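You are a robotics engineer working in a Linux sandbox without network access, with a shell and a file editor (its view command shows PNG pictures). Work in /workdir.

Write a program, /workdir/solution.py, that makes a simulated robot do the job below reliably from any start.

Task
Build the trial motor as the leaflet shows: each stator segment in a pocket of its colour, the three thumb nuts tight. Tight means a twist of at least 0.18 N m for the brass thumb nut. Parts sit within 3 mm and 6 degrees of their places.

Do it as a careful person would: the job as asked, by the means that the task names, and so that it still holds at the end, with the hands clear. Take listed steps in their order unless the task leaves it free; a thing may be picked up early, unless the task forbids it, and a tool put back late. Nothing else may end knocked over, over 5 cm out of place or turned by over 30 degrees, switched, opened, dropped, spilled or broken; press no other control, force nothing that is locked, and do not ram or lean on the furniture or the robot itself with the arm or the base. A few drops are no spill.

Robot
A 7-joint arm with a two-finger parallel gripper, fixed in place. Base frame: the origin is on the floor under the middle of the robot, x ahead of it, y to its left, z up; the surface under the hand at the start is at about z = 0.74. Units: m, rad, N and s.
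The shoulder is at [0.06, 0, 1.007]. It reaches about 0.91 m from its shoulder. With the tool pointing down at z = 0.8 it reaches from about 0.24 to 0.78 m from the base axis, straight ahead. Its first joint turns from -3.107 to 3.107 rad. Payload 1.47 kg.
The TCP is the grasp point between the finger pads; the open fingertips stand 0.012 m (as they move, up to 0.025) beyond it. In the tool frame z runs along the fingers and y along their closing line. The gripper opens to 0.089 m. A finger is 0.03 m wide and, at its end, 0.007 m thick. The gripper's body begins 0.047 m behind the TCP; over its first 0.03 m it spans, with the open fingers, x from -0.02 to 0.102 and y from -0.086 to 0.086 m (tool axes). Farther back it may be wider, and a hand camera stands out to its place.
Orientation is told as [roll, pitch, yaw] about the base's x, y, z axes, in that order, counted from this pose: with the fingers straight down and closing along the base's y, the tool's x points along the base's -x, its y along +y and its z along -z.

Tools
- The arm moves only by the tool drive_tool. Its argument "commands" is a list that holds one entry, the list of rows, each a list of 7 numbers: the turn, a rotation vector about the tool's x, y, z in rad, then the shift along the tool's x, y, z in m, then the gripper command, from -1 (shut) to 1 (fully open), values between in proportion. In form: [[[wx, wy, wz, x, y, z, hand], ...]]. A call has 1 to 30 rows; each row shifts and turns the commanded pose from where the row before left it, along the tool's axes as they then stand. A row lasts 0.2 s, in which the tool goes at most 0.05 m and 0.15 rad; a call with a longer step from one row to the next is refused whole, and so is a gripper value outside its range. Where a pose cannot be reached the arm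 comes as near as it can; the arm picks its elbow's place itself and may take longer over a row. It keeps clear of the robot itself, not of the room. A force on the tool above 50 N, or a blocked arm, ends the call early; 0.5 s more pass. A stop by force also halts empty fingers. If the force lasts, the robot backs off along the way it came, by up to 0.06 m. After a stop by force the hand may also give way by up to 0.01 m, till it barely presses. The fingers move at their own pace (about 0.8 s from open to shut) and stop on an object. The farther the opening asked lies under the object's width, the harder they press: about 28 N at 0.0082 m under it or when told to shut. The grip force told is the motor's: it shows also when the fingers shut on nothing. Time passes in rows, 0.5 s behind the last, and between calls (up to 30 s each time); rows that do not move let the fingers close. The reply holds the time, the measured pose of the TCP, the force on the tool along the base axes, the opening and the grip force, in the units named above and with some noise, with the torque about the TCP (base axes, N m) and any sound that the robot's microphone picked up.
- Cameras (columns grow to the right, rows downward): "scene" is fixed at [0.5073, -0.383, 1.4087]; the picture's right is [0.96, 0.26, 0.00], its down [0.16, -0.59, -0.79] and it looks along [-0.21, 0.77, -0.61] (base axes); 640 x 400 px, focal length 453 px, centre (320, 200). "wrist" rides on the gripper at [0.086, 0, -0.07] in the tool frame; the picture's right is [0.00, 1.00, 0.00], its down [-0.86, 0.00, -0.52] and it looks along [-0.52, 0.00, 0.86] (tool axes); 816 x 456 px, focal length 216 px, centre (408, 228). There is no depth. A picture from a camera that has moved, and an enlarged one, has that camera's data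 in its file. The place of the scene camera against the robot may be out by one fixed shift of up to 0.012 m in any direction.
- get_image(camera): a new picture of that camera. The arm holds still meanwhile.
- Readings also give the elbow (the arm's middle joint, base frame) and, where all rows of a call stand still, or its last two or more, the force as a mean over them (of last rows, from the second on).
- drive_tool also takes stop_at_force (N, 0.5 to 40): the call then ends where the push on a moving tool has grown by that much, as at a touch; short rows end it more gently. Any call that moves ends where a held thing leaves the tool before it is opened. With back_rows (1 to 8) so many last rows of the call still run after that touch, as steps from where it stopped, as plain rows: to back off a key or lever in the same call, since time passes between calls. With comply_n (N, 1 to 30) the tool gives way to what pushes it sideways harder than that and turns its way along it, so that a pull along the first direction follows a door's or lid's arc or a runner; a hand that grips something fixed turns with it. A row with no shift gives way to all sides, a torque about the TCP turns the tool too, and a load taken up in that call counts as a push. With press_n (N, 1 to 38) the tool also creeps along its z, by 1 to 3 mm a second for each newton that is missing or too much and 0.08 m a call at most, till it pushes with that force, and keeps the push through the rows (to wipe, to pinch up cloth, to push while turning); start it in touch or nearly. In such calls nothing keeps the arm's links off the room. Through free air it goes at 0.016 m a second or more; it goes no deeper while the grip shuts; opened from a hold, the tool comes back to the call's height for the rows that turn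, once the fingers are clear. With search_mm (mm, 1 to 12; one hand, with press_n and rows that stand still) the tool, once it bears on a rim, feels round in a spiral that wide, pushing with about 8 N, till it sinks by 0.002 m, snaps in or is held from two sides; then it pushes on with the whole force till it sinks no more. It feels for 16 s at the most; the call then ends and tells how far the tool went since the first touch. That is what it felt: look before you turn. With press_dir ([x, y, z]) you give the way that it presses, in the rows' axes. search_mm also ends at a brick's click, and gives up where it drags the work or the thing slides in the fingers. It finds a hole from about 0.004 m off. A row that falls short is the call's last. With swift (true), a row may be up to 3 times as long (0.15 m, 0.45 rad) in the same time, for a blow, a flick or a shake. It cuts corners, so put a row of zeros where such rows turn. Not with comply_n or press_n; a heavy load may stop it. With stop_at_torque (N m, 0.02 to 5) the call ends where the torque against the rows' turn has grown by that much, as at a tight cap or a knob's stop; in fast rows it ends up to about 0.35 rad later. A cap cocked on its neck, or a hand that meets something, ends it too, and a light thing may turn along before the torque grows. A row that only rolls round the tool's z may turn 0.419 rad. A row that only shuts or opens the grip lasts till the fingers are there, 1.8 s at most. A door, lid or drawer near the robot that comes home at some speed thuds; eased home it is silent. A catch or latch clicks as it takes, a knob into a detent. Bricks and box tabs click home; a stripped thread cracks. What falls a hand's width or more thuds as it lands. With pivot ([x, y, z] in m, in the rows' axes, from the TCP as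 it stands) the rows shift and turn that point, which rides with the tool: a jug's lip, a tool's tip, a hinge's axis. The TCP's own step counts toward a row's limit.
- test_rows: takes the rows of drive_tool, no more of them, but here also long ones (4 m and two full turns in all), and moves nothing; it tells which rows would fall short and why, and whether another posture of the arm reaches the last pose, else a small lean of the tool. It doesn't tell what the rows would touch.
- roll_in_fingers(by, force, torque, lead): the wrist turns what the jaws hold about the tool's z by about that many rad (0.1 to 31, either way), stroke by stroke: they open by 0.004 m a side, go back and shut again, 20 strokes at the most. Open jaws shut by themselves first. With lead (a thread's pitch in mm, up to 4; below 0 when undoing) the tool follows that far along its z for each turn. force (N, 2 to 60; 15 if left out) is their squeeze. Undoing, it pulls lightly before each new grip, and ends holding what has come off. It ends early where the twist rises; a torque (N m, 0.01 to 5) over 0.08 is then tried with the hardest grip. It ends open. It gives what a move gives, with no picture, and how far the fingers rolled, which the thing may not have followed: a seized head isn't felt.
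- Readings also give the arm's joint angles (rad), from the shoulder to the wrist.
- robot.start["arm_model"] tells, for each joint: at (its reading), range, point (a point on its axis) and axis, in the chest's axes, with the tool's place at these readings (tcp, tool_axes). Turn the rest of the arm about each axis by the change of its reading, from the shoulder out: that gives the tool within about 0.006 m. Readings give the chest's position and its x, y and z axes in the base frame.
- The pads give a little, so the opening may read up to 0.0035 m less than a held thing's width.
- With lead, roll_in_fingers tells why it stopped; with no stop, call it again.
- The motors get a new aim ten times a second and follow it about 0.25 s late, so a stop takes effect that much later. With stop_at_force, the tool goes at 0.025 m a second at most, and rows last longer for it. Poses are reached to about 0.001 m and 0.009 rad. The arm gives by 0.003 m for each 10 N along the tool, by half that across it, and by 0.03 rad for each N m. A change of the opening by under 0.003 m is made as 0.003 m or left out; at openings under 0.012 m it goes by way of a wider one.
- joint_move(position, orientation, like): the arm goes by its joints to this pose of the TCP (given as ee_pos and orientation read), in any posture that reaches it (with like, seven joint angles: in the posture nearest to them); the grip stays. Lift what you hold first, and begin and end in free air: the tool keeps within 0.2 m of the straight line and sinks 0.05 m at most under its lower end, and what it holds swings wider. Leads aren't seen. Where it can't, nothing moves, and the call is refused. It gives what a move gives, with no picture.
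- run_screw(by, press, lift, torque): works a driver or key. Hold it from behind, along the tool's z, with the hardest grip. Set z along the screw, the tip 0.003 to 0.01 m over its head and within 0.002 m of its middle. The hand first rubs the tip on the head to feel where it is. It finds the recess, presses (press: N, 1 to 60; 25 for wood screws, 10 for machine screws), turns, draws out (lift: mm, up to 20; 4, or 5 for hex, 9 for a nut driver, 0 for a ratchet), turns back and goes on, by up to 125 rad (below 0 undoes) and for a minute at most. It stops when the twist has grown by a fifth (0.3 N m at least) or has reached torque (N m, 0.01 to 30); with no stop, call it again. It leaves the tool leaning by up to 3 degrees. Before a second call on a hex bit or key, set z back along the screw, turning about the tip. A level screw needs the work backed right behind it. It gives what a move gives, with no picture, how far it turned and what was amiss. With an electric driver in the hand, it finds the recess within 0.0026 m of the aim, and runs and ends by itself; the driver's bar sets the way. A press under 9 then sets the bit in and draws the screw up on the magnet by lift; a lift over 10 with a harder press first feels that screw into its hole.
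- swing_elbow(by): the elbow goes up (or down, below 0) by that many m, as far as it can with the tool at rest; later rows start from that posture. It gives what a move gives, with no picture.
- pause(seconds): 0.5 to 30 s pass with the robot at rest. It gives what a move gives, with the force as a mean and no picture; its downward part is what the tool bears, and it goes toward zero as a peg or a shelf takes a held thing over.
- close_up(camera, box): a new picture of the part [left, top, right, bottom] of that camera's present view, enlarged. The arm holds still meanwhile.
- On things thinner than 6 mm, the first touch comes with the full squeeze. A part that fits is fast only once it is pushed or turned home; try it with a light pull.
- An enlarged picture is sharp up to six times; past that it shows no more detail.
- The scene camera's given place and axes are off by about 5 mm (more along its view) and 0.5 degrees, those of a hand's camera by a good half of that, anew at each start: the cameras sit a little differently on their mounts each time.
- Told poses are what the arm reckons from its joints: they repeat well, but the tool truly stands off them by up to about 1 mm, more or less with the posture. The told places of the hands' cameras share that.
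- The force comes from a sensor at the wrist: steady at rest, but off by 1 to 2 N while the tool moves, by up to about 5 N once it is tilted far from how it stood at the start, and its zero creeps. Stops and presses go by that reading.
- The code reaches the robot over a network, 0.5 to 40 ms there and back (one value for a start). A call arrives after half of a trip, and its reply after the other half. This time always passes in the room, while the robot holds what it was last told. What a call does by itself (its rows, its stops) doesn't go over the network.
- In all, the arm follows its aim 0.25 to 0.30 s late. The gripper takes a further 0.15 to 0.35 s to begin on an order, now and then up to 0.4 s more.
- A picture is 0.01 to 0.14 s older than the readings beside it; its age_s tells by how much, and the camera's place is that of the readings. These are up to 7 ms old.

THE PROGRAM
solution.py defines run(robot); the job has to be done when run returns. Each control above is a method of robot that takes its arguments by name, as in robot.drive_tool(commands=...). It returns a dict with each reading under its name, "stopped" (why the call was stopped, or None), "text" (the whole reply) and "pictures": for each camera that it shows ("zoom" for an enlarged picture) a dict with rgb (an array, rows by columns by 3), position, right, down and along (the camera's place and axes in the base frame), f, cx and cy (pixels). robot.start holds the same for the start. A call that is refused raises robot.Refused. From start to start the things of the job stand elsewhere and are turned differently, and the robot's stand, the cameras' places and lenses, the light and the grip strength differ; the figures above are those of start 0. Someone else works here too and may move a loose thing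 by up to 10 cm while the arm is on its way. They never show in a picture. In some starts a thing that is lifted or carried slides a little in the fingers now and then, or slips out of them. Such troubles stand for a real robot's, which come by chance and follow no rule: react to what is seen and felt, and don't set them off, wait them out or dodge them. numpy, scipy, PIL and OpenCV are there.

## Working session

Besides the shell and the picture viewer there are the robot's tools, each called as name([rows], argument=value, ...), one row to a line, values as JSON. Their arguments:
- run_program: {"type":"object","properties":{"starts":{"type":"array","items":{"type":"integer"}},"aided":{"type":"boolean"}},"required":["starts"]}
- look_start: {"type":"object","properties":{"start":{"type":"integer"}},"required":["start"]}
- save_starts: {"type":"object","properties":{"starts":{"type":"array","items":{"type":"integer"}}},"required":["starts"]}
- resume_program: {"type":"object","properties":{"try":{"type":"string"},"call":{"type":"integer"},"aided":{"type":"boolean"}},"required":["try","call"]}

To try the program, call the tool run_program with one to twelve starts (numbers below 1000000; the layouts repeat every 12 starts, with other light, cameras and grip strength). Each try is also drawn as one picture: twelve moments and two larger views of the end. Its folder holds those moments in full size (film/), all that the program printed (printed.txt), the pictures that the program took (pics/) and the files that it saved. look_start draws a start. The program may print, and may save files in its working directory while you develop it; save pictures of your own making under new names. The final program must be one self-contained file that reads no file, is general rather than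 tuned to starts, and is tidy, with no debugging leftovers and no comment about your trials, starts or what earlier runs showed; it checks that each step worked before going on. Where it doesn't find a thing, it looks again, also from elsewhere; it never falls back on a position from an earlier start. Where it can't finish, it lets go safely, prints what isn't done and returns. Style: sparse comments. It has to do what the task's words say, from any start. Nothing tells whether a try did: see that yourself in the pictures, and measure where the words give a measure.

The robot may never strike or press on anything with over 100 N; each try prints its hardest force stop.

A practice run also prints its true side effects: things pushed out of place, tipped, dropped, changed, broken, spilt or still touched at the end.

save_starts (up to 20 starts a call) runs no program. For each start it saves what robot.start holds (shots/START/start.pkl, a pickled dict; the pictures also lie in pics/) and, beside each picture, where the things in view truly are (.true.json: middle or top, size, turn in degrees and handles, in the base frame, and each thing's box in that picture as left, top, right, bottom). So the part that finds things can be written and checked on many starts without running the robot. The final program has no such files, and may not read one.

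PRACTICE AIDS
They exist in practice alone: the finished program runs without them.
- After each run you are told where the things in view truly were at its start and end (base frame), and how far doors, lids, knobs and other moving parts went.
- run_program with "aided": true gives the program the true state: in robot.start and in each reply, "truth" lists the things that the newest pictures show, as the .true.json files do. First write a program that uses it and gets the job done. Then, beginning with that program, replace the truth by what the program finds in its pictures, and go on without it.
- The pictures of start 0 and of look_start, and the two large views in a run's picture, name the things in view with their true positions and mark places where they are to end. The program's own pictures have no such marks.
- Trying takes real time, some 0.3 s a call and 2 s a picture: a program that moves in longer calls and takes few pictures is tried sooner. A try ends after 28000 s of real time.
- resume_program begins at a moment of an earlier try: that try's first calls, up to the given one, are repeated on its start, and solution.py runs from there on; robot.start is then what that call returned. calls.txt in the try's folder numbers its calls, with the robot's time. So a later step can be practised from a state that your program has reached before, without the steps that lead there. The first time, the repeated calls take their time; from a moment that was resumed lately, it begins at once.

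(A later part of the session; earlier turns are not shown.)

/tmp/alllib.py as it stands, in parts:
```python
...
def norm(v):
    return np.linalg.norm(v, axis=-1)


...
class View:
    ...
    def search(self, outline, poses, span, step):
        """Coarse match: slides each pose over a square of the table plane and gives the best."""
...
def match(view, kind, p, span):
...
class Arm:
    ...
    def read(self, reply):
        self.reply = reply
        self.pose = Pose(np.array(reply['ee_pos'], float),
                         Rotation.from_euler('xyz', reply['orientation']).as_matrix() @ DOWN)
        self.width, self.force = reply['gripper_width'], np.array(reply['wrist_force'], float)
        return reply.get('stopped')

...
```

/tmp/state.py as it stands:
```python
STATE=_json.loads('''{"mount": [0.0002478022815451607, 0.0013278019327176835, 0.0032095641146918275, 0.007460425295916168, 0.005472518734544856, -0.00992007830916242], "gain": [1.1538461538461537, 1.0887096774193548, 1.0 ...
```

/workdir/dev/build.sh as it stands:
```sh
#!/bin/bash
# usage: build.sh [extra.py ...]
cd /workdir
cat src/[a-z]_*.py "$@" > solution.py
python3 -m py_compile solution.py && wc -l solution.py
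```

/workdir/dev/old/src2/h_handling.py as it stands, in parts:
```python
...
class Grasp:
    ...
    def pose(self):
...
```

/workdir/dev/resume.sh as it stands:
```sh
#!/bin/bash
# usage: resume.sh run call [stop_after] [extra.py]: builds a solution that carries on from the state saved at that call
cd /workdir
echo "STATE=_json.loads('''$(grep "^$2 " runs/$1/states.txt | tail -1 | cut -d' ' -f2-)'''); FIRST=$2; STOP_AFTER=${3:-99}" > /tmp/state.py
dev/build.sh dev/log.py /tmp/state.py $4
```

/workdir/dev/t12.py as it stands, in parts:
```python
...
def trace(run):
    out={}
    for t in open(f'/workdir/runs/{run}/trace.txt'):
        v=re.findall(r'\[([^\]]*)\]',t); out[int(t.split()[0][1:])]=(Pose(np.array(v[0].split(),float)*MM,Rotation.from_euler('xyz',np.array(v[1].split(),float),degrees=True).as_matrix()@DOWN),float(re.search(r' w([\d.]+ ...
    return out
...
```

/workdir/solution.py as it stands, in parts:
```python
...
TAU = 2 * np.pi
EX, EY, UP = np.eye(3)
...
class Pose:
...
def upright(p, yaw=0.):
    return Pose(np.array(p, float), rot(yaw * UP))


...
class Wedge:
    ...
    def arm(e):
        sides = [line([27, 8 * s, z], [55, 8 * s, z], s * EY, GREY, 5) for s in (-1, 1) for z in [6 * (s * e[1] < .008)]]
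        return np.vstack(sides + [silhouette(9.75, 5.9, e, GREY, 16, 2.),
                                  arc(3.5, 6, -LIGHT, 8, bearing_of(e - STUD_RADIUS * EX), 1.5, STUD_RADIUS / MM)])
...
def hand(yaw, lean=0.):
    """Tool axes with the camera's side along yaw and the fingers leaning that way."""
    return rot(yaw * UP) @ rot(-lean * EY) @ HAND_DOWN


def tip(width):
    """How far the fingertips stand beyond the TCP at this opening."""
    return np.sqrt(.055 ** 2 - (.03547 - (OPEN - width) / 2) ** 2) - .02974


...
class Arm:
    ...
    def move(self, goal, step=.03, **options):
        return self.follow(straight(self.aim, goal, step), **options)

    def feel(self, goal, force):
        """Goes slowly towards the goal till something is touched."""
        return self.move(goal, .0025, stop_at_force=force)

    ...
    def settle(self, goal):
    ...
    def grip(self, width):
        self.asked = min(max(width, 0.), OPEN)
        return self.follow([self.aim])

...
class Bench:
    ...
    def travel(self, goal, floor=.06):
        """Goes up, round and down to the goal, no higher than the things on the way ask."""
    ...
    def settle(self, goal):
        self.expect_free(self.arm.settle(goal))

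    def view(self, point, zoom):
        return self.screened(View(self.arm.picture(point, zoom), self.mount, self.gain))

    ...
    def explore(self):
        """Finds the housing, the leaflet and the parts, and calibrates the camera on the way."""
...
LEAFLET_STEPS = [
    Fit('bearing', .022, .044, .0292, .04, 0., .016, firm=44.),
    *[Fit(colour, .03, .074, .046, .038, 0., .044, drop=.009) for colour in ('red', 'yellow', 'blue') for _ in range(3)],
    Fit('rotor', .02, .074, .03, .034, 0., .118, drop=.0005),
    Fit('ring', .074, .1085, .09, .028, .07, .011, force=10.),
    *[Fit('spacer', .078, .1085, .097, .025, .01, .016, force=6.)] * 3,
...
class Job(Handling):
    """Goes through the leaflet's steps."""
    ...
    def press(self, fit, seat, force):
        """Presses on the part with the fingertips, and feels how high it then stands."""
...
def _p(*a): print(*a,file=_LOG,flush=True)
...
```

```bash
cd /workdir; cat runs/039_start41/log.txt | cut -c1-260;  cut -c1-130 runs/039_start41/trace.txt | sed 's/ q .*//' | awk '{print $1,$5,$6,$7,$8,$9,$10,$11,$12,$13,$14,$15,$16,$17,$18,$19,$20,$21,$22,$23}' | head -50
```

```text
round [448.8 448.1 895.1] [ 0.4 -0.9 -0.1] [('motor bea', [445.0, 453.0, 872.0], 7), ('magnet ro', [448.0, 450.0, 826.0], 4)]
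gripped [448.8 448.2 895.4] [-0.3 -0.8  0.2] [('motor bea', [446.0, 453.0, 872.0], 7), ('magnet ro', [448.0, 450.0, 826.0], 4)]
#478 t826 push left 8.3 w30.7
pushed [448.8 448.3 895.3] [ 0.3 -0.3 -0.5] [('motor bea', [446.0, 453.0, 872.0], 7), ('magnet ro', [448.0, 450.0, 826.0], 4)]
let go [448.8 448.6 945.4] [-0.4 -1.  -0.1] [('motor bea', [446.0, 453.0, 872.0], 7), ('magnet ro', [448.0, 450.0, 826.0], 4)]
#495 t845 push left 21.3 w16.9
#498 t849 press proud 17.4
pressed [449.  448.5 963.8] [-0.3 -0.8 -0.7] [('motor bea', [446.0, 453.0, 870.0], 2), ('magnet ro', [448.0, 450.0, 826.0], 4)]
round [448.8 447.5 893.3] [-0.3 -0.8  0.2] [('motor bea', [446.0, 453.0, 870.0], 2), ('magnet ro', [448.0, 450.0, 826.0], 4)]
gripped [448.9 447.6 893.7] [-0.2 -0.8  0.3] [('motor bea', [446.0, 453.0, 870.0], 2), ('magnet ro', [448.0, 450.0, 826.0], 4)]
#510 t861 push left 7.2 w30.7
pushed [449.2 447.8 893.6] [ 0.  -0.8  1.8] [('motor bea', [446.0, 453.0, 870.0], 2), ('magnet ro', [448.0, 451.0, 826.0], 4)]
let go [449.3 447.1 943.3] [-0.2 -0.8 -0.4] [('motor bea', [446.0, 453.0, 870.0], 2), ('magnet ro', [448.0, 450.0, 826.0], 4)]
   !! #528 drive_tool stopped in row 3: the held thing left the tool; the commanded pose is now the measured one
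#528 t883 push left 20.4 w13.5
#531 t887 press proud 16.5
pressed [448.7 447.5 962.8] [ 0.1 -0.5  0.2] [('motor bea', [446.0, 453.0, 870.0], 1), ('magnet ro', [448.0, 450.0, 826.0], 4)]
round [449.2 447.9 892.5] [ 0.  -0.7 -0.4] [('motor bea', [446.0, 453.0, 870.0], 1), ('magnet ro', [448.0, 450.0, 826.0], 4)]
gripped [449.3 448.  892.7] [ 0.2 -0.7 -0.3] [('motor bea', [446.0, 453.0, 870.0], 1), ('magnet ro', [448.0, 451.0, 826.0], 4)]
#543 t899 push left 7.2 w30.7
pushed [449.3 448.  892.7] [ 0.9 -0.6  0. ] [('motor bea', [447.0, 453.0, 870.0], 1), ('magnet ro', [448.0, 451.0, 826.0], 4)]
let go [449.6 448.6 942.5] [ 0.2 -0.5  0. ] [('motor bea', [446.0, 453.0, 870.0], 1), ('magnet ro', [448.0, 451.0, 826.0], 4)]
#560 t920 push left 19.7 w14.8
#563 t923 press proud 15.8
pressed [448.  448.  961.8] [ 0.4 -0.6 -0.4] [('motor bea', [446.0, 453.0, 869.0], 2), ('magnet ro', [448.0, 450.0, 826.0], 4)]
cpu 1
#468 [449.4 446.8 952.8] [ 0.2 0.3 -59.9] F [-0.3 -0.5 -0.4] T [ 8. -4. -3.] w46.0 g0 
#469 [449. 447.9 920. ] [ 0.2 0.2 -59.9] F [-0.2 -1.2 -0.5] T [18. -5. -2.] w46.0 g0 
#470 [448.8 448.1 895.1] [ 0.1 0.2 -59.9] F [ 0.4 -0.9 -0.1] T [15. 6. -1.] w46.0 g0 
#472 [448.8 448.2 895.4] [ 0.2 0.2 -59.9] F [-0.3 -0.8 0.2] T [12. 2. 0.] w30.7 g28  
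#474 [448.8 448.2 895.4] [ 0.2 0.3 -59.9] F [-1.5 -1.4 5.5] T [ 5. 13. -3.] w30.7 g28 
#475 [448.8 448.2 895.4] [ 0.4 0.4 -59.9] F [-1.8 -2.5 10.8] T [ 1. 18. 0.] w30.7 g27 
#476 [448.6 448.1 895.3] [ 0.7 0.5 -59.9] F [-1.5 -1.8 12.3] T [ 7. 13. 0.] w30.7 g28 
#477 [448.5 448. 895.3] [ 0.9 0.6 -59.9] F [-1.8 -0.9 13. ] T [ 9. 12. -2.] w30.7 g28
#478 [448.8 448.3 895.3] [ 0.4 0.4 -59.9] F [ 0.3 -0.3 -0.5] T [26. -1. 1.] w30.7 g28 
#480 [448.7 448.4 895.3] [ 0.2 -0.1 -59.9] F [-0.2 -0.8 0. ] T [14. -3. -1.] w46.3 g0 
#481 [448.8 448.6 945.4] [ 0.2 -0.1 -59.9] F [-0.4 -1. -0.1] T [16. -6. -2.] w46.3 g0  
#483 [448.9 448.6 945.3] [ 0.2 -0.1 -59.9] F [-0.2 -0.8 -0.4] T [14. -3. -1.] w15.1 g0  
#484 [448.9 448.5 925.6] [ -0.3 0.1 -59.9] F [-0.2 -0.8 -0.4] T [15. -3. -2.] w15.1 g0  
#485 [449.4 448.2 906. ] [ -0.3 0. -59.9] F [-0.2 -0.9 1.2] T [11. 3. -2.] w15.1 g0 
#486 [449.4 448.2 905.8] [ 0. 0.1 -59.9] F [-0.1 -0.5 4.8] T [15. -4. -3.] w15.1 g0  
#487 [449.3 448.2 905.7] [ 0.2 0.1 -59.9] F [-0.2 -1.3 9.9] T [ 5. 0. -2.] w15.1 g0 
#488 [449.7 447.6 904.7] [ 0.4 0.2 -59.9] F [-1.3 -2. 13.6] T [ 3. -2. -1.] w15.6 g0 
#489 [449.6 447.4 904.5] [ 0.7 0.2 -60. ] F [-0.2 -2.3 18. ] T [-2. 2. -2.] w15.1 g0
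#490 [449.8 447.1 904.2] [ 0.8 0.2 -60. ] F [-1.4 -3.3 22.2] T [-7. 4. -2.] w15.6 g0 
#491 [449.4 447. 904.4] [ 1. 0.3 -60. ] F [-1.8 -3.3 27. ] T [-11. 7. -2.] w15.6 g1
#492 [448.5 446.2 904.1] [ 1.3 0.3 -60.1] F [-2.8 -5.5 33.3] T [-26. 25. 0.] w12.7 g8  
#493 [448.3 446. 903.9] [ 1.4 0.3 -60.1] F [-1.6 -3.7 33.5] T [-29. 29. 0.] w12.7 g8  
#494 [448.2 446. 903.6] [ 1.4 0.1 -60.2] F [-2.1 -3.8 34.6] T [-32. 27. -2.] w12.7 g8  
#495 [448.8 447.7 903.7] [ -0.1 -0.2 -59.7] F [-0.2 -0.8 0.9] T [ 9. -2. -2.] w16.9 g0 
#496 [449. 448.4 908.4] [ -0.1 -0.2 -59.7] F [-0.1 -0.7 -0.3] T [12. -3. -1.] w16.9 g0  
#497 [449. 448.3 903.8] [ -0.1 -0.2 -59.7] F [-0.2 -0.6 0.8] T [ 6. 1. -2.] w16.9 g0 
#498 [449. 448.5 963.8] [ -0.1 -0.2 -59.7] F [-0.3 -0.8 -0.7] T [14. -5. -2.] w16.9 g0  
#500 [449.1 448.5 963.8] [ -0.1 -0.2 -60.2] F [-0.5 -0.7 -0.6] T [11. -7. -2.] w45.5 g0  
#501 [449. 447.6 919.1] [ 0. 0.3 -59.5] F [ 0. -0.7 -0.3] T [13. -1. -2.] w45.5 g0 
#502 [448.8 447.5 893.3] [ 0. 0.3 -59.5] F [-0.3 -0.8 0.2] T [12. -7. -1.] w45.5 g0  
#504 [448.9 447.6 893.7] [ 0. 0.3 -59.5] F [-0.2 -0.8 0.3] T [13. -3. -1.] w30.7 g28  
#506 [448.9 447.6 893.7] [ 0. 0.3 -59.5] F [-1.8 -2.9 6. ] T [ 2. 10. -1.] w30.7 g28
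#507 [448.9 447.6 893.7] [ 0.3 0.4 -59.5] F [-2.4 -3. 10.9] T [ 3. 8. -3.] w30.7 g28 
#508 [448.8 447.5 893.6] [ 0.5 0.5 -59.5] F [-1. -1.3 11.1] T [ 8. 7. -4.] w30.7 g28 
#509 [448.8 447.5 893.5] [ 0.6 0.6 -59.5] F [-1.9 -2.3 14. ] T [ 5. 9. -3.] w30.7 g27
#510 [449.2 447.8 893.6] [ 0.2 0.5 -59.5] F [ 0. -0.8 1.8] T [24. -8. 0.] w30.7 g28 
#512 [448.8 447.5 892.9] [ 0.2 0.4 -59.5] F [-0.1 -0.7 -0.2] T [12. -2. -2.] w46.3 g0  
#513 [449.3 447.1 943.3] [ 0.3 0.4 -59.5] F [-0.2 -0.8 -0.4] T [14. -4. -2.] w46.3 g0  
#515 [449.4 447.1 943.2] [ 0.2 0.4 -59.5] F [-0.2 -0.8 -0.5] T [13. -4. -2.] w15.1 g0  
#516 [448.8 447.6 925. ] [ 0.2 0.4 -59.5] F [-0.1 -0.9 0. ] T [14. -3. -2.] w15.1 g0
#517 [449.6 447.4 925.1] [ 0. -0.2 -60.2] F [ 0.2 -1.1 -0.2] T [16. 2. -2.] w15.1 g0 
#518 [449.5 447.7 904. ] [ 0. -0.2 -60.2] F [-0.3 -0.8 0.9] T [ 6. 1. -1.] w15.1 g0
#519 [449.4 447.7 903.9] [ 0.3 -0.1 -60.3] F [-0.3 -0.6 4.2] T [10. -5. -2.] w15.1 g0  
#520 [449.4 447.7 903.9] [ 0.5 -0.1 -60.3] F [-0.3 -1.8 9.3] T [ 0. 3. -1.] w15.1 g0 
#521 [449.4 447.7 903.8] [ 0.6 -0.1 -60.2] F [-1.7 -2.4 14.4] T [-5. 13. -1.] w15.6 g0  
#522 [449.4 447.7 903.8] [ 0.7 -0.1 -60.2] F [-2. -3.5 20. ] T [-14. 15. 0.] w15.6 g1 
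#523 [448.6 447.1 903.5] [ 0.9 0.1 -60.3] F [-1.8 -3. 23.9] T [-10. 3. 1.] w15.1 g0  
#524 [448.4 446.9 903.6] [ 1. 0.1 -60.2] F [-2.3 -3. 29.9] T [-28. 21. -2.] w13.3 g0  
#525 [448.2 446.8 903.4] [ 1.2 0.1 -60.1] F [-2.7 -4.8 33.7] T [-21. 22. -6.] w12.7 g7  
#526 [448.2 446.6 902. ] [ 1.3 0.2 -60.1] F [-3.3 -2.3 31. ] T [-18. 0. 2.] w23.1 g3
```

```bash
cd /workdir; cat > dev/x1.py <<'E'


def _tell(s,txt):
    s.view(s.housing.p+.12*UP,2.5)
    _p(txt,s.arm.pose.p*1e3,s.arm.force,[(t['name'][:9],(np.array(t['centre'])*1e3).tolist(),t['tilt']) for t in s.robot.truth if 'bearing' in t['name'] or 'rotor' in t['name']])
def _remember(s): pass
Job.remember_fixture=_remember
def _exp(s):
    s.explore(); arm=s.arm; arm.asked=0.015
    fit=LEAFLET_STEPS[16]; seat=upright(s.housing.p+fit.home*UP)
    rf=LEAFLET_STEPS[10]; rs=upright(s.housing.p+rf.home*UP)
    for k in range(3):
        s.press(rf,rs,44); _tell(s,'rotor pressed')
        proud=s.press(fit,seat,35); _tell(s,'pressed')
        if proud<.003: break
    raise SystemExit
Job.build=_exp
E
dev/resume.sh 033_start41 438 99 "dev/x1.py"; sed -i 's/FIRST=438/FIRST=467/' solution.py
cat > dev/tr.sh <<'E'
#!/bin/bash
# tr.sh run from to
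awk -F'[# ]' -v a=$2 -v b=$3 '$2>=a && $2<=b' /workdir/runs/$1/trace.txt | sed -E 's/ q [-0-9. ]+/ /; s/ +/ /g; s/\[ /[/g; s/^(#[0-9]+) [0-9.]+ drive/\1/' | cut -c1-${4:-135}
E
chmod +x dev/tr.sh
```

```text
1978 solution.py
```

resume_program(try="033_start41", call=467, aided=true)

```text
start 41: the program ran to its end; ended at 943 s after 107 calls; force stops 0; side effects: none; picture: runs/040_start41/film.png
truly, at the start (base frame, m): trial motor housing middle [0.449, 0.449, 0.794], turned -45.0 degrees; red stator segment middle [0.292, 0.51, 0.762], turned 128.0 degrees; yellow stator segment middle [0.173, 0.702, 0.762], turned 10.0 degrees; blue stator segment middle [0.401, 0.794, 0.762], turned 98.0 degrees; red stator segment middle [0.106, 0.622, 0.762], turned 162.0 degrees; yellow stator segment middle [0.337, 0.619, 0.762], turned 100.0 degrees; blue stator segment middle [0.476, 0.64, 0.762], turned -105.0 degrees; red stator segment middle [0.35, 0.386, 0.762], turned 20.0 degrees; yellow stator segment middle [0.324, 0.722, 0.762], turned 125.0 degrees; blue stator segment middle [0.126, 0.536, 0.762], turned -103.0 degrees; motor bearing middle [0.253, 0.399, 0.748], turned 95.0 degrees; motor bearing middle [0.361, 0.291, 0.748], turned -135.0 degrees; magnet rotor middle [0.853, 0.196, 0.764], turned -125.0 degrees; terminal ring middle [0.555, 0.22, 0.749], turned 35.0 degrees; three-armed end shield middle [0.708, 0.354, 0.749], turned 36.0 degrees; white spacer middle [0.651, 0.143, 0.748], turned -12.0 degrees
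truly, at the end (base frame, m): trial motor housing middle [0.449, 0.449, 0.794], turned -45.0 degrees; red stator segment middle [0.478, 0.478, 0.792], turned -45.0 degrees; yellow stator segment middle [0.452, 0.489, 0.792], turned -5.0 degrees; blue stator segment middle [0.425, 0.483, 0.792], turned 35.0 degrees; red stator segment middle [0.46, 0.409, 0.792], turned -165.0 degrees; yellow stator segment middle [0.412, 0.432, 0.792], turned 115.0 degrees; blue stator segment middle [0.432, 0.412, 0.792], turned 155.0 degrees; red stator segment middle [0.41, 0.46, 0.792], turned 75.0 degrees; blue stator segment middle [0.49, 0.453, 0.792], turned -84.0 degrees; motor bearing middle [0.446, 0.453, 0.869], turned 76.0 degrees; magnet rotor middle [0.448, 0.45, 0.826], turned -22.0 degrees; terminal ring middle [0.446, 0.462, 0.822], turned 75.0 degrees; three-armed end shield middle [0.446, 0.462, 0.843], turned 75.0 degrees; white spacer middle [0.477, 0.51, 0.826], turned -58.0 degrees; white spacer middle [0.382, 0.444, 0.826], turned 107.0 degrees; brass thumb nut middle [0.452, 0.309, 0.748], turned 41.0 degrees
```

```bash
cd /workdir; cat runs/040_start41/log.txt | cut -c1-260; dev/tr.sh 040_start41 470 490
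```

```text
#481 t832 push left 9.4 w0.0
#484 t836 press proud 5.1
rotor pressed [449.1 447.4 968.4] [ 0.1 -0.1 -0.2] [('motor bea', [445.0, 453.0, 872.0], 7), ('magnet ro', [448.0, 450.0, 826.0], 4)]
   !! #499 drive_tool stopped in row 3: the held thing left the tool; the commanded pose is now the measured one
#499 t853 push left 21.3 w12.0
#502 t856 press proud 17.6
pressed [448.7 446.6 964.8] [-0.3 -0.6 -0.3] [('motor bea', [446.0, 453.0, 871.0], 1), ('magnet ro', [448.0, 450.0, 826.0], 4)]
#517 t874 push left 9.2 w0.0
#520 t878 press proud 5.2
rotor pressed [448.9 447.8 969.4] [ 0.1 -0.6 -0.1] [('motor bea', [445.0, 453.0, 871.0], 2), ('magnet ro', [448.0, 450.0, 826.0], 4)]
   !! #535 drive_tool stopped in row 3: the held thing left the tool; the commanded pose is now the measured one
#535 t896 push left 20.6 w14.8
#538 t900 press proud 16.3
pressed [449.  447.3 963. ] [ 0.2 -0.6 -0.2] [('motor bea', [446.0, 453.0, 869.0], 1), ('magnet ro', [448.0, 450.0, 826.0], 4)]
#553 t918 push left 9.4 w0.0
#556 t922 press proud 5.2
rotor pressed [448.6 447.5 969.2] [ 0.  -0.3 -0.6] [('motor bea', [446.0, 453.0, 870.0], 2), ('magnet ro', [448.0, 450.0, 826.0], 5)]
#570 t939 push left 19.9 w17.2
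#573 t943 press proud 15.8
pressed [449.3 448.2 962.4] [ 0.3 -0.5 -0.1] [('motor bea', [446.0, 453.0, 869.0], 2), ('magnet ro', [448.0, 450.0, 826.0], 4)]
cpu 1
#470 26 [449.6 449.2 908.8] [0. -0.2 -60. ] F [-0.3 -0.6 0.6] T [10. -2. -2.] w0.0 g23 stopped in row 26: the force on the tool changed
#471 1 [448.4 447.9 909. ] [0.3 -0.1 -60. ] F [-0.3 -0.2 4.6] T [18. -1. -2.] w0.0 g22 
#472 1 [448.4 448. 908.9] [0.5 0. -60. ] F [-1.4 -2.1 9.5] T [14. 5. 0.] w0.0 g22 
#473 1 [448.9 448.2 908.9] [0.7 0.1 -59.9] F [-2.1 -2. 14.8] T [11. 13. 1.] w0.0 g22 
#474 1 [448.8 448.1 908.9] [1.1 0.3 -59.9] F [-1.5 -1.4 19.3] T [11. 11. -1.] w0.0 g22 
#475 1 [448.7 448.1 908.8] [1.3 0.4 -59.9] F [-2.7 -2.1 24.8] T [14. 16. -3.] w0.0 g22 
#476 1 [448.7 447.9 908.8] [1.5 0.7 -59.9] F [-3.2 -1.7 29.3] T [20. 14. -2.] w0.0 g22 
#477 1 [448.6 447.8 908.7] [1.8 1. -59.9] F [-1.7 -1.6 33.6] T [21. 15. -2.] w0.0 g22 
#478 1 [448.6 447.8 908.6] [1.9 1. -59.8] F [-3.9 -4.1 39.2] T [17. 15. -1.] w0.0 g22 
#479 1 [448.6 447.7 908.6] [2.2 1.1 -59.8] F [-2.5 -2.4 41.2] T [19. 17. -1.] w0.0 g21 
#480 1 [448.5 447.6 908.6] [2.5 1.2 -59.8] F [-1.9 -1.1 43.1] T [24. 10. 0.] w0.0 g22 
#481 4 [448.7 446.6 909.1] [-0.2 0.1 -59.9] F [-0.1 -0.8 0.8] T [15. 4. -2.] w0.0 g22 
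#482 2 [448.5 446.1 913.5] [-0.2 0.1 -59.9] F [-0.1 -1.1 -0.3] T [19. -3. -3.] w0.0 g22 
#483 6 [448.4 448. 908.8] [-0.2 0.1 -59.9] F [-0.3 -1.3 0.2] T [18. -5. -2.] w0.0 g23 stopped in row 4: the force on the tool changed b
#484 5 [449.1 447.4 968.4] [-0.2 0.1 -59.9] F [0.1 -0.1 -0.2] T [3. 1. -2.] w0.0 g22 
#486 1 [449.1 447.4 968.5] [-0.1 0.1 -59.9] F [-0.1 -0.2 0. ] T [4. -1. -2.] w14.8 g0 
#487 7 [449.5 447.1 925.6] [0.3 -0.1 -59.9] F [-0.2 -0.6 -0.2] T [10. -3. -3.] w14.8 g0 
#488 2 [449.2 448.2 925.7] [-0.2 0.1 -60.4] F [-0.1 -0.5 -0.3] T [9. -2. -3.] w14.8 g0 
#489 18 [449.8 448.2 906.1] [-0.2 0.1 -60.4] F [0. -0.3 0.2] T [8. -2. -1.] w14.8 g0 stopped in row 11: the force on the tool changed b
#490 1 [449.5 447.8 905.9] [0.2 0.1 -60.4] F [0.3 0. 4.5] T [8. 1. -2.] w14.8 g0 
```

```bash
cd /workdir; cat > dev/x1.py <<'E'


def _tell(s,txt):
    s.view(s.housing.p+.12*UP,2.5)
    _p(txt,s.arm.pose.p*1e3,s.arm.force,[(t['name'][:9],(np.array(t['centre'])*1e3).tolist(),t['tilt']) for t in s.robot.truth if 'bearing' in t['name'] or 'rotor' in t['name']])
def _remember(s): pass
Job.remember_fixture=_remember
def _exp(s):
    s.explore(); arm=s.arm; arm.asked=0.015
    fit=LEAFLET_STEPS[16]; seat=upright(s.housing.p+fit.home*UP)
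    goal=Pose(seat.p+(.018+.007+tip(.032))*UP,hand(arm.pose.yaw+TAU/4))
    arm.grip(.05); s.travel(goal+.025*UP); s.settle(goal+.025*UP); arm.feel(goal,4); _tell(s,'round')
    arm.grip(0.); _tell(s,'gripped')
    for k in range(7):
        arm.move(arm.aim+.004*UP); _tell(s,'up')
    raise SystemExit
Job.build=_exp
E
dev/resume.sh 033_start41 438 99 "dev/x1.py"; sed -i 's/FIRST=438/FIRST=467/' solution.py
```

```text
1978 solution.py
```

resume_program(try="033_start41", call=467, aided=true)

```text
start 41: the program ran to its end; ended at 834 s after 24 calls; force stops 0; side effects: tm bearing is still touched; picture: runs/041_start41/film.png
truly, at the start (base frame, m): trial motor housing middle [0.449, 0.449, 0.794], turned -45.0 degrees; red stator segment middle [0.292, 0.51, 0.762], turned 128.0 degrees; yellow stator segment middle [0.173, 0.702, 0.762], turned 10.0 degrees; blue stator segment middle [0.401, 0.794, 0.762], turned 98.0 degrees; red stator segment middle [0.106, 0.622, 0.762], turned 162.0 degrees; yellow stator segment middle [0.337, 0.619, 0.762], turned 100.0 degrees; blue stator segment middle [0.476, 0.64, 0.762], turned -105.0 degrees; red stator segment middle [0.35, 0.386, 0.762], turned 20.0 degrees; yellow stator segment middle [0.324, 0.722, 0.762], turned 125.0 degrees; blue stator segment middle [0.126, 0.536, 0.762], turned -103.0 degrees; motor bearing middle [0.253, 0.399, 0.748], turned 95.0 degrees; motor bearing middle [0.361, 0.291, 0.748], turned -135.0 degrees; magnet rotor middle [0.853, 0.196, 0.764], turned -125.0 degrees; terminal ring middle [0.555, 0.22, 0.749], turned 35.0 degrees; three-armed end shield middle [0.708, 0.354, 0.749], turned 36.0 degrees; white spacer middle [0.651, 0.143, 0.748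], turned -12.0 degrees
truly, at the end (base frame, m): trial motor housing middle [0.449, 0.449, 0.794], turned -45.0 degrees; yellow stator segment middle [0.452, 0.489, 0.792], turned -5.0 degrees; blue stator segment middle [0.425, 0.483, 0.792], turned 35.0 degrees; red stator segment middle [0.46, 0.409, 0.792], turned -165.0 degrees; yellow stator segment middle [0.412, 0.432, 0.792], turned 115.0 degrees; blue stator segment middle [0.432, 0.412, 0.792], turned 155.0 degrees; red stator segment middle [0.41, 0.46, 0.792], turned 75.0 degrees; yellow stator segment middle [0.483, 0.425, 0.792], turned -125.0 degrees; motor bearing middle [0.448, 0.448, 0.901], turned 75.0 degrees; magnet rotor middle [0.448, 0.45, 0.826], turned -23.0 degrees; terminal ring middle [0.446, 0.462, 0.822], turned 75.0 degrees; three-armed end shield middle [0.446, 0.462, 0.843], turned 75.0 degrees; white spacer middle [0.487, 0.395, 0.826], turned 8.0 degrees; white spacer middle [0.477, 0.51, 0.826], turned -58.0 degrees; brass thumb nut middle [0.452, 0.309, 0.748], turned 41.0 degrees; brass thumb nut middle [0.606, 0.104, 0.748], turned -62.0 degrees
```

```bash
cd /workdir; cat runs/041_start41/log.txt | cut -c1-260
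```

```text
round [448.7 448.2 894.6] [-0.1 -0.2 -0.2] [('motor bea', [445.0, 453.0, 872.0], 7), ('magnet ro', [448.0, 450.0, 826.0], 4)]
gripped [448.7 448.1 895.5] [-0.9  0.6  0.2] [('motor bea', [448.0, 448.0, 873.0], 4), ('magnet ro', [449.0, 448.0, 826.0], 2)]
up [448.4 447.3 896. ] [-0.4 -0.6 -4.8] [('motor bea', [448.0, 448.0, 873.0], 4), ('magnet ro', [450.0, 447.0, 827.0], 2)]
up [448.5 447.8 901.4] [-0.1 -0.7 -5.2] [('motor bea', [448.0, 448.0, 878.0], 4), ('magnet ro', [449.0, 448.0, 827.0], 2)]
up [448.5 447.9 907.3] [-0.2 -0.8 -4. ] [('motor bea', [448.0, 448.0, 884.0], 4), ('magnet ro', [450.0, 448.0, 827.0], 2)]
up [448.4 448.7 912.9] [-0.6  0.5 -1.2] [('motor bea', [448.0, 449.0, 890.0], 4), ('magnet ro', [450.0, 448.0, 826.0], 2)]
up [448.9 447.3 916.3] [-0.2 -0.2 -0.8] [('motor bea', [449.0, 448.0, 893.0], 4), ('magnet ro', [448.0, 450.0, 826.0], 4)]
up [449.  447.8 920.3] [-0.1 -1.2 -0.9] [('motor bea', [449.0, 448.0, 897.0], 4), ('magnet ro', [448.0, 450.0, 826.0], 4)]
up [448.8 447.6 924. ] [ 0.  -0.7 -0.6] [('motor bea', [448.0, 448.0, 901.0], 4), ('magnet ro', [448.0, 450.0, 826.0], 4)]
cpu 0
```

```bash
cd /workdir; cat > dev/t24.py <<'E'
import re,glob,sys,json,numpy as np
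np.set_printoptions(precision=0,suppress=True)
for d in sorted(glob.glob('/workdir/runs/0*_start*')):
    if '/032' in d: continue
    try: log=open(d+'/log.txt').read(); tr=open(d+'/trace.txt').read()
    except: continue
    m=re.search(r'CAL=(\[.*\])',log)
    if not m: continue
    H=np.array(json.loads(m[1])[6:9])*1e3
    T={}
    for l in tr.split('\n'):
        m=re.match(r'#(\d+) (\S+) \S+ \d+ \[(.*?)\]',l)
        if m: T[int(m[1])]=(float(m[2]),np.array([float(x) for x in m[3].split()]))
    last=None; seen=set(); n=0; out=[]
    for l in log.split('\n'):
        m=re.match(r'#(\d+) t\d+ take w',l)
        if m: last=int(m[1]); n+=1
        m=re.match(r'#(\d+) t\d+ (\S+) RAISES the (\S+) has left',l)
        if m and int(m[1]) not in seen:
            k=int(m[1]); seen.add(k)
            a=k if m[2]=='take' else last
            if a in T and k in T: out.append('%s dt%.1f go%.0f toH%.0f'%(m[3][:3],T[k][0]-T[a][0],np.linalg.norm((T[k][1]-T[a][1])[:2]),np.linalg.norm((T[k][1]-H)[:2])))
    print(d.split('/')[-1],n,' | '.join(out))
E
python3 dev/t24.py
```

```text
023_start0 22 
023_start11 40 red dt2.4 go34 toH266
023_start3 21 
023_start5 28 
023_start6 18 red dt3.9 go181 toH299 | rot dt1.0 go1 toH458
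023_start8 30 yel dt4.5 go10 toH328
029_start1 30 nut dt0.0 go0 toH295
029_start11 31 yel dt2.3 go23 toH288 | shi dt0.0 go0 toH207
029_start6 29 rot dt12.8 go165 toH326
029_start7 38 nut dt5.8 go43 toH286
031_start14 30 blu dt1.1 go2 toH402
031_start16 23 
031_start21 27 
031_start22 80 red dt1.1 go0 toH150 | red dt0.0 go0 toH166 | red dt0.0 go0 toH165 | red dt0.6 go0 toH165 | nut dt0.0 go0 toH173 | nut dt8.7 go472 toH169
033_start39 21 
033_start41 24 bea dt1.8 go100 toH99 | bea dt1.4 go8 toH69 | bea dt0.0 go0 toH64
033_start42 28 
033_start46 39 red dt4.7 go139 toH202
```

```bash
cd /workdir; cat > dev/t24.py <<'E'
import re,glob,sys,json,numpy as np
np.set_printoptions(precision=0,suppress=True)
for d in sorted(glob.glob('/workdir/runs/0*_start*')):
    if '/032' in d: continue
    try: log=open(d+'/log.txt').read(); tr=open(d+'/trace.txt').read()
    except: continue
    m=re.search(r'CAL=(\[.*\])',log)
    if not m: continue
    H=np.array(json.loads(m[1])[6:9])*1e3
    out=[]; g0=None; n=0
    for l in tr.split('\n'):
        m=re.match(r'#(\d+) (\S+) \S+ \d+ \[(.*?)\].*w(\S+) g(\S+)',l)
        if not m: continue
        t,p,w,g=float(m[2]),np.array([float(x) for x in m[3].split()]),float(m[4]),float(m[5])
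        if g0 is not None and ('left the tool' in l or (w<4 and g>15)) and g0[2]>4:
            out.append('w%.0f dt%.1f go%.0f up%.0f toH%.0f'%(g0[2],t-g0[0],np.linalg.norm((p-g0[1])[:2]),(p-g0[1])[2],np.linalg.norm((p-H)[:2]))); g0=None
        elif g>20 and w>4:
            if g0 is None: g0=(t,p,w); n+=1
        else: g0=None
    print(d.split('/')[-1],n,' | '.join(out))
E
python3 dev/t24.py
```

```text
023_start0 21 
023_start11 40 w32 dt2.0 go0 up65 toH302 | w30 dt3.2 go127 up122 toH57 | w30 dt4.1 go201 up110 toH41 | w30 dt3.6 go34 up79 toH266 | w43 dt2.1 go1 up62 toH206 | w26 dt2.3 go26 up66 toH498
023_start3 20 
023_start5 27 
023_start6 18 w31 dt2.3 go27 up66 toH206 | w30 dt3.1 go90 up125 toH73 | w35 dt5.1 go181 up22 toH299
023_start8 29 w30 dt3.2 go56 up67 toH249 | w30 dt3.6 go228 up66 toH173 | w30 dt5.4 go10 up20 toH328
029_start1 29 w30 dt4.7 go100 up85 toH119 | w30 dt4.4 go78 up71 toH106 | w26 dt1.2 go1 up18 toH295
029_start11 29 w32 dt2.5 go6 up64 toH296 | w30 dt6.3 go407 up92 toH40 | w30 dt4.3 go23 up68 toH288 | w43 dt1.6 go1 up15 toH207
029_start6 29 
029_start7 35 w30 dt2.9 go27 up67 toH433 | w26 dt3.5 go99 up65 toH345 | w26 dt3.9 go210 up81 toH241 | w26 dt7.4 go44 up62 toH286
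031_start14 30 w30 dt3.1 go13 up67 toH205 | w30 dt3.1 go3 up64 toH402
031_start16 22 
031_start21 26 w30 dt3.5 go168 up89 toH84 | w30 dt3.5 go150 up67 toH195
031_start22 82 w30 dt2.9 go21 up67 toH163 | w36 dt3.3 go0 up68 toH150 | w44 dt1.7 go0 up29 toH166 | w44 dt1.8 go0 up28 toH165 | w26 dt1.4 go0 up17 toH173 | w26 dt10.1 go471 up48 toH169 | w26 dt3.1 go19 up68 toH167
033_start39 20 
033_start41 24 w31 dt3.2 go101 up8 toH99 | w25 dt2.8 go8 up50 toH69 | w30 dt1.3 go1 up17 toH64
033_start42 27 w30 dt3.3 go66 up67 toH150 | w26 dt4.7 go337 up107 toH104
033_start46 39 w30 dt6.7 go139 up50 toH202 | w30 dt4.1 go177 up120 toH41 | w30 dt13.1 go192 up53 toH42 | w30 dt3.9 go156 up124 toH52 | w30 dt3.9 go190 up68 toH144 | w30 dt4.4 go275 up96 toH51 | w30 dt5.1 go415 up122 toH41 | w31 dt2.5 go30 up62 toH285 | w26 dt3.9 go187 up86 toH174
```

```bash
cd /workdir; sed -n '18,100p' runs/033_start46/log.txt | grep -v -e "joint_move" -e "inspect" -e " foot " | cut -c1-170
```

```text
#78 t155 take w30.0 F[-0.1 -0.3 -1.9] q[-0.4  0.3  1.4]
#80 t158 measure_load  0.88>0.88 d[-0.3  0.8 -0.1] r[ 0.  -0.  -0.2] w30.0 
#87 ---- red
#89 t177 notice red92(67,688) yel90(178,623) yel87(157,791) | 18
#89 t177 approach red92(67,688) lean 0.00 tw -0.1 cost 0.0 open 46 suits 1 rights () 
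#93 t184 take w30.0 F[-0.3 -0.4 -2. ] q[ 0.1 -0.1 -0.1]
#95 t189 measure_load  0.84>0.84 d[-0.1 -0.4 -0.1] r[-0.  -0.1 -0.2] w30.0 
#103 ---- red
#105 t206 notice yel100(178,623) red98(232,707) yel58(159,790) | 17
#105 t206 approach red98(232,707) lean 0.35 tw -1.1 cost 0.7 open 46 suits 0 rights () 
#110 t216 take w30.0 F[-1.  -0.7 -2.5] q[ 0.3  0.1 -1.2]
   !! #111 drive_tool stopped in row 20: the held thing left the tool; the commanded pose is now the measured one
#111 t221 put_down RAISES the red has left the fingers [340.8 618.8 840. ] w0.0
#114 t228 notice red100(340,620) blu83(564,512) yel75(438,610) blu71(261,597) blu63(306,515) | 17
#114 ---- red
#116 t234 notice red93(340,620) blu88(306,515) yel83(438,610) blu58(261,597) | 17
#116 t234 approach red93(340,620) lean 0.00 tw -0.0 cost 0.0 open 46 suits 1 rights () 
#120 t242 take w30.0 F[-0.3 -0.3 -1.8] q[-0.1  0.1 -0. ]
   !! #121 drive_tool stopped in row 11: the held thing left the tool; the commanded pose is now the measured one
#125 t250 notice shi75(631,395) rin96(534,258) yel90(437,610) red89(342,508) blu81(563,512) spa100(359,287) spa65(544,344) | 19
#125 ---- red
#127 t254 notice blu98(299,512) yel85(437,610) red/2/84(342,508) | 19
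#129 t261 notice blu98(300,512) red88(343,508) blu88(261,597) | 19
#131 t267 notice blu98(300,512) yel86(437,610) red/2/83(342,508) | 19
#131 t267 approach red/2/83(342,508) lean 0.00 tw -1.2 cost 0.0 open 53 suits 0 rights () 
#136 t279 take w37.1 F[-0.5 -0.2 -1.4] q[ 0.  -0.  -1.2]
#141 t291 put_down red/2/100(219,488) q[ 0.2 -0.1 -1.5]
#143 t296 notice red91(218,488) blu89(299,512) bea97(139,500) | 19
#145 t298 notice red85(218,487) blu82(299,512) bea100(139,500) | 19
#145 t298 approach red85(218,487) lean 0.00 tw 0.0 cost 0.0 open 46 suits 1 rights () 
#149 t305 take w30.0 F[-0.5 -0.1 -2. ] q[-0.  0.  0.]
#152 t313 measure_load  0.66>0.66 d[0.8 0.3 0.1] r[-0.  -0.  -0.1] w30.0 
   !! #154 drive_tool stopped in row 13: the held thing left the tool; the commanded pose is now the measured one
#160 t324 notice yel85(178,622) yel82(437,610) blu67(563,511) blu64(263,594) blu60(300,512) bea85(140,500) spa100(359,287) | 18
#163 t333 notice shi73(631,395) rin94(535,258) blu81(563,512) yel77(437,610) spa98(359,287) | 19
#170 t342 find_stray [410.4 459.4 783.7] size [44.7 35.4 30. ] 
#178 t361 take RAISES the red does not come up [388.  462.1 873.6] w56.9
#183 t369 notice shi74(631,395) rin96(535,258) blu85(563,512) yel83(437,610) spa100(359,287) | 20
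#186 t376 notice yel86(437,610) yel85(178,622) blu83(563,513) blu60(300,512) blu56(263,593) bea90(140,499) spa100(359,287) | 20
#195 t391 find_stray [410.2 459.1 781.7] size [46.7 36.  30. ] 
#202 t405 take w35.9 F[-0.4 -0.1 -2.1] q[ 0.  -0.  -2.2]
#206 t415 put_down red/-1/100(248,419) q[ 0.1 -0.  -2. ]
#206 ---- red
#208 t417 notice red96(246,416) | 22
#210 t423 notice red78(247,417) | 21
#210 t423 approach red78(247,417) lean 0.00 tw -0.2 cost 0.0 open 46 suits 1 rights () 
#218 t434 take w30.0 F[-0.2 -0.4 -2.2] q[-0.   0.  -0.2]
   !! #219 drive_tool stopped in row 10: the held thing left the tool; the commanded pose is now the measured one
   ~~ #219 heard: thud
#222 t441 notice shi78(631,395) rin94(535,257) blu85(563,512) yel80(437,610) spa100(359,287) | 21
#225 t449 notice yel80(437,610) red/2/64(181,524) blu62(262,594) blu60(300,512) bea100(140,499) spa100(359,287) | 22
#225 ---- red
#227 t458 notice red97(181,526) blu91(261,597) blu88(300,513) yel69(177,623) bea97(139,501) | 22
#227 t458 approach red97(181,526) lean 0.00 tw -0.1 cost 0.0 open 46 suits 1 rights () 
#234 t467 take w30.0 F[-0.5 -0.4 -1.7] q[ 0.1 -0.1 -0. ]
#236 t471 measure_load  0.66>0.70 d[-1.  -0.1  0. ] r[-0.  -0.1 -0.1] w30.0 
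#251 t494 push left 4.1 w0.0
#254 t498 press proud 0.1
#256 ---- yellow
#258 t506 notice yel93(178,623) blu85(261,597) bea97(140,500) | 21
#258 t506 approach yel93(178,623) lean 0.00 tw -1.5 cost 0.0 open 46 suits 1 rights () 
#263 t514 take w30.0 F[-0.5 -0.6 -2. ] q[ 0.2 -0.2 -1.4]
#265 t518 measure_load  0.76>0.79 d[ 0.4 -0.  -0.1] r[ 0.   0.  -0.2] w30.0 
#272 ---- yellow
#274 t534 notice yel98(438,610) | 20
#274 t534 approach yel98(438,610) lean 0.35 tw -0.9 cost 0.7 open 46 suits 0 rights () 
#278 t542 take w30.0 F[-0.7 -0.9 -2. ] q[ 0.2  0.2 -1.1]
#282 t554 put_down yel100(208,671) q[-0.1  0.1 -0. ]
#284 t556 notice yel92(209,673) blu81(262,597) | 20
#284 t556 approach yel92(209,673) lean 0.00 tw -0.0 cost 0.0 open 46 suits 1 rights () 
```

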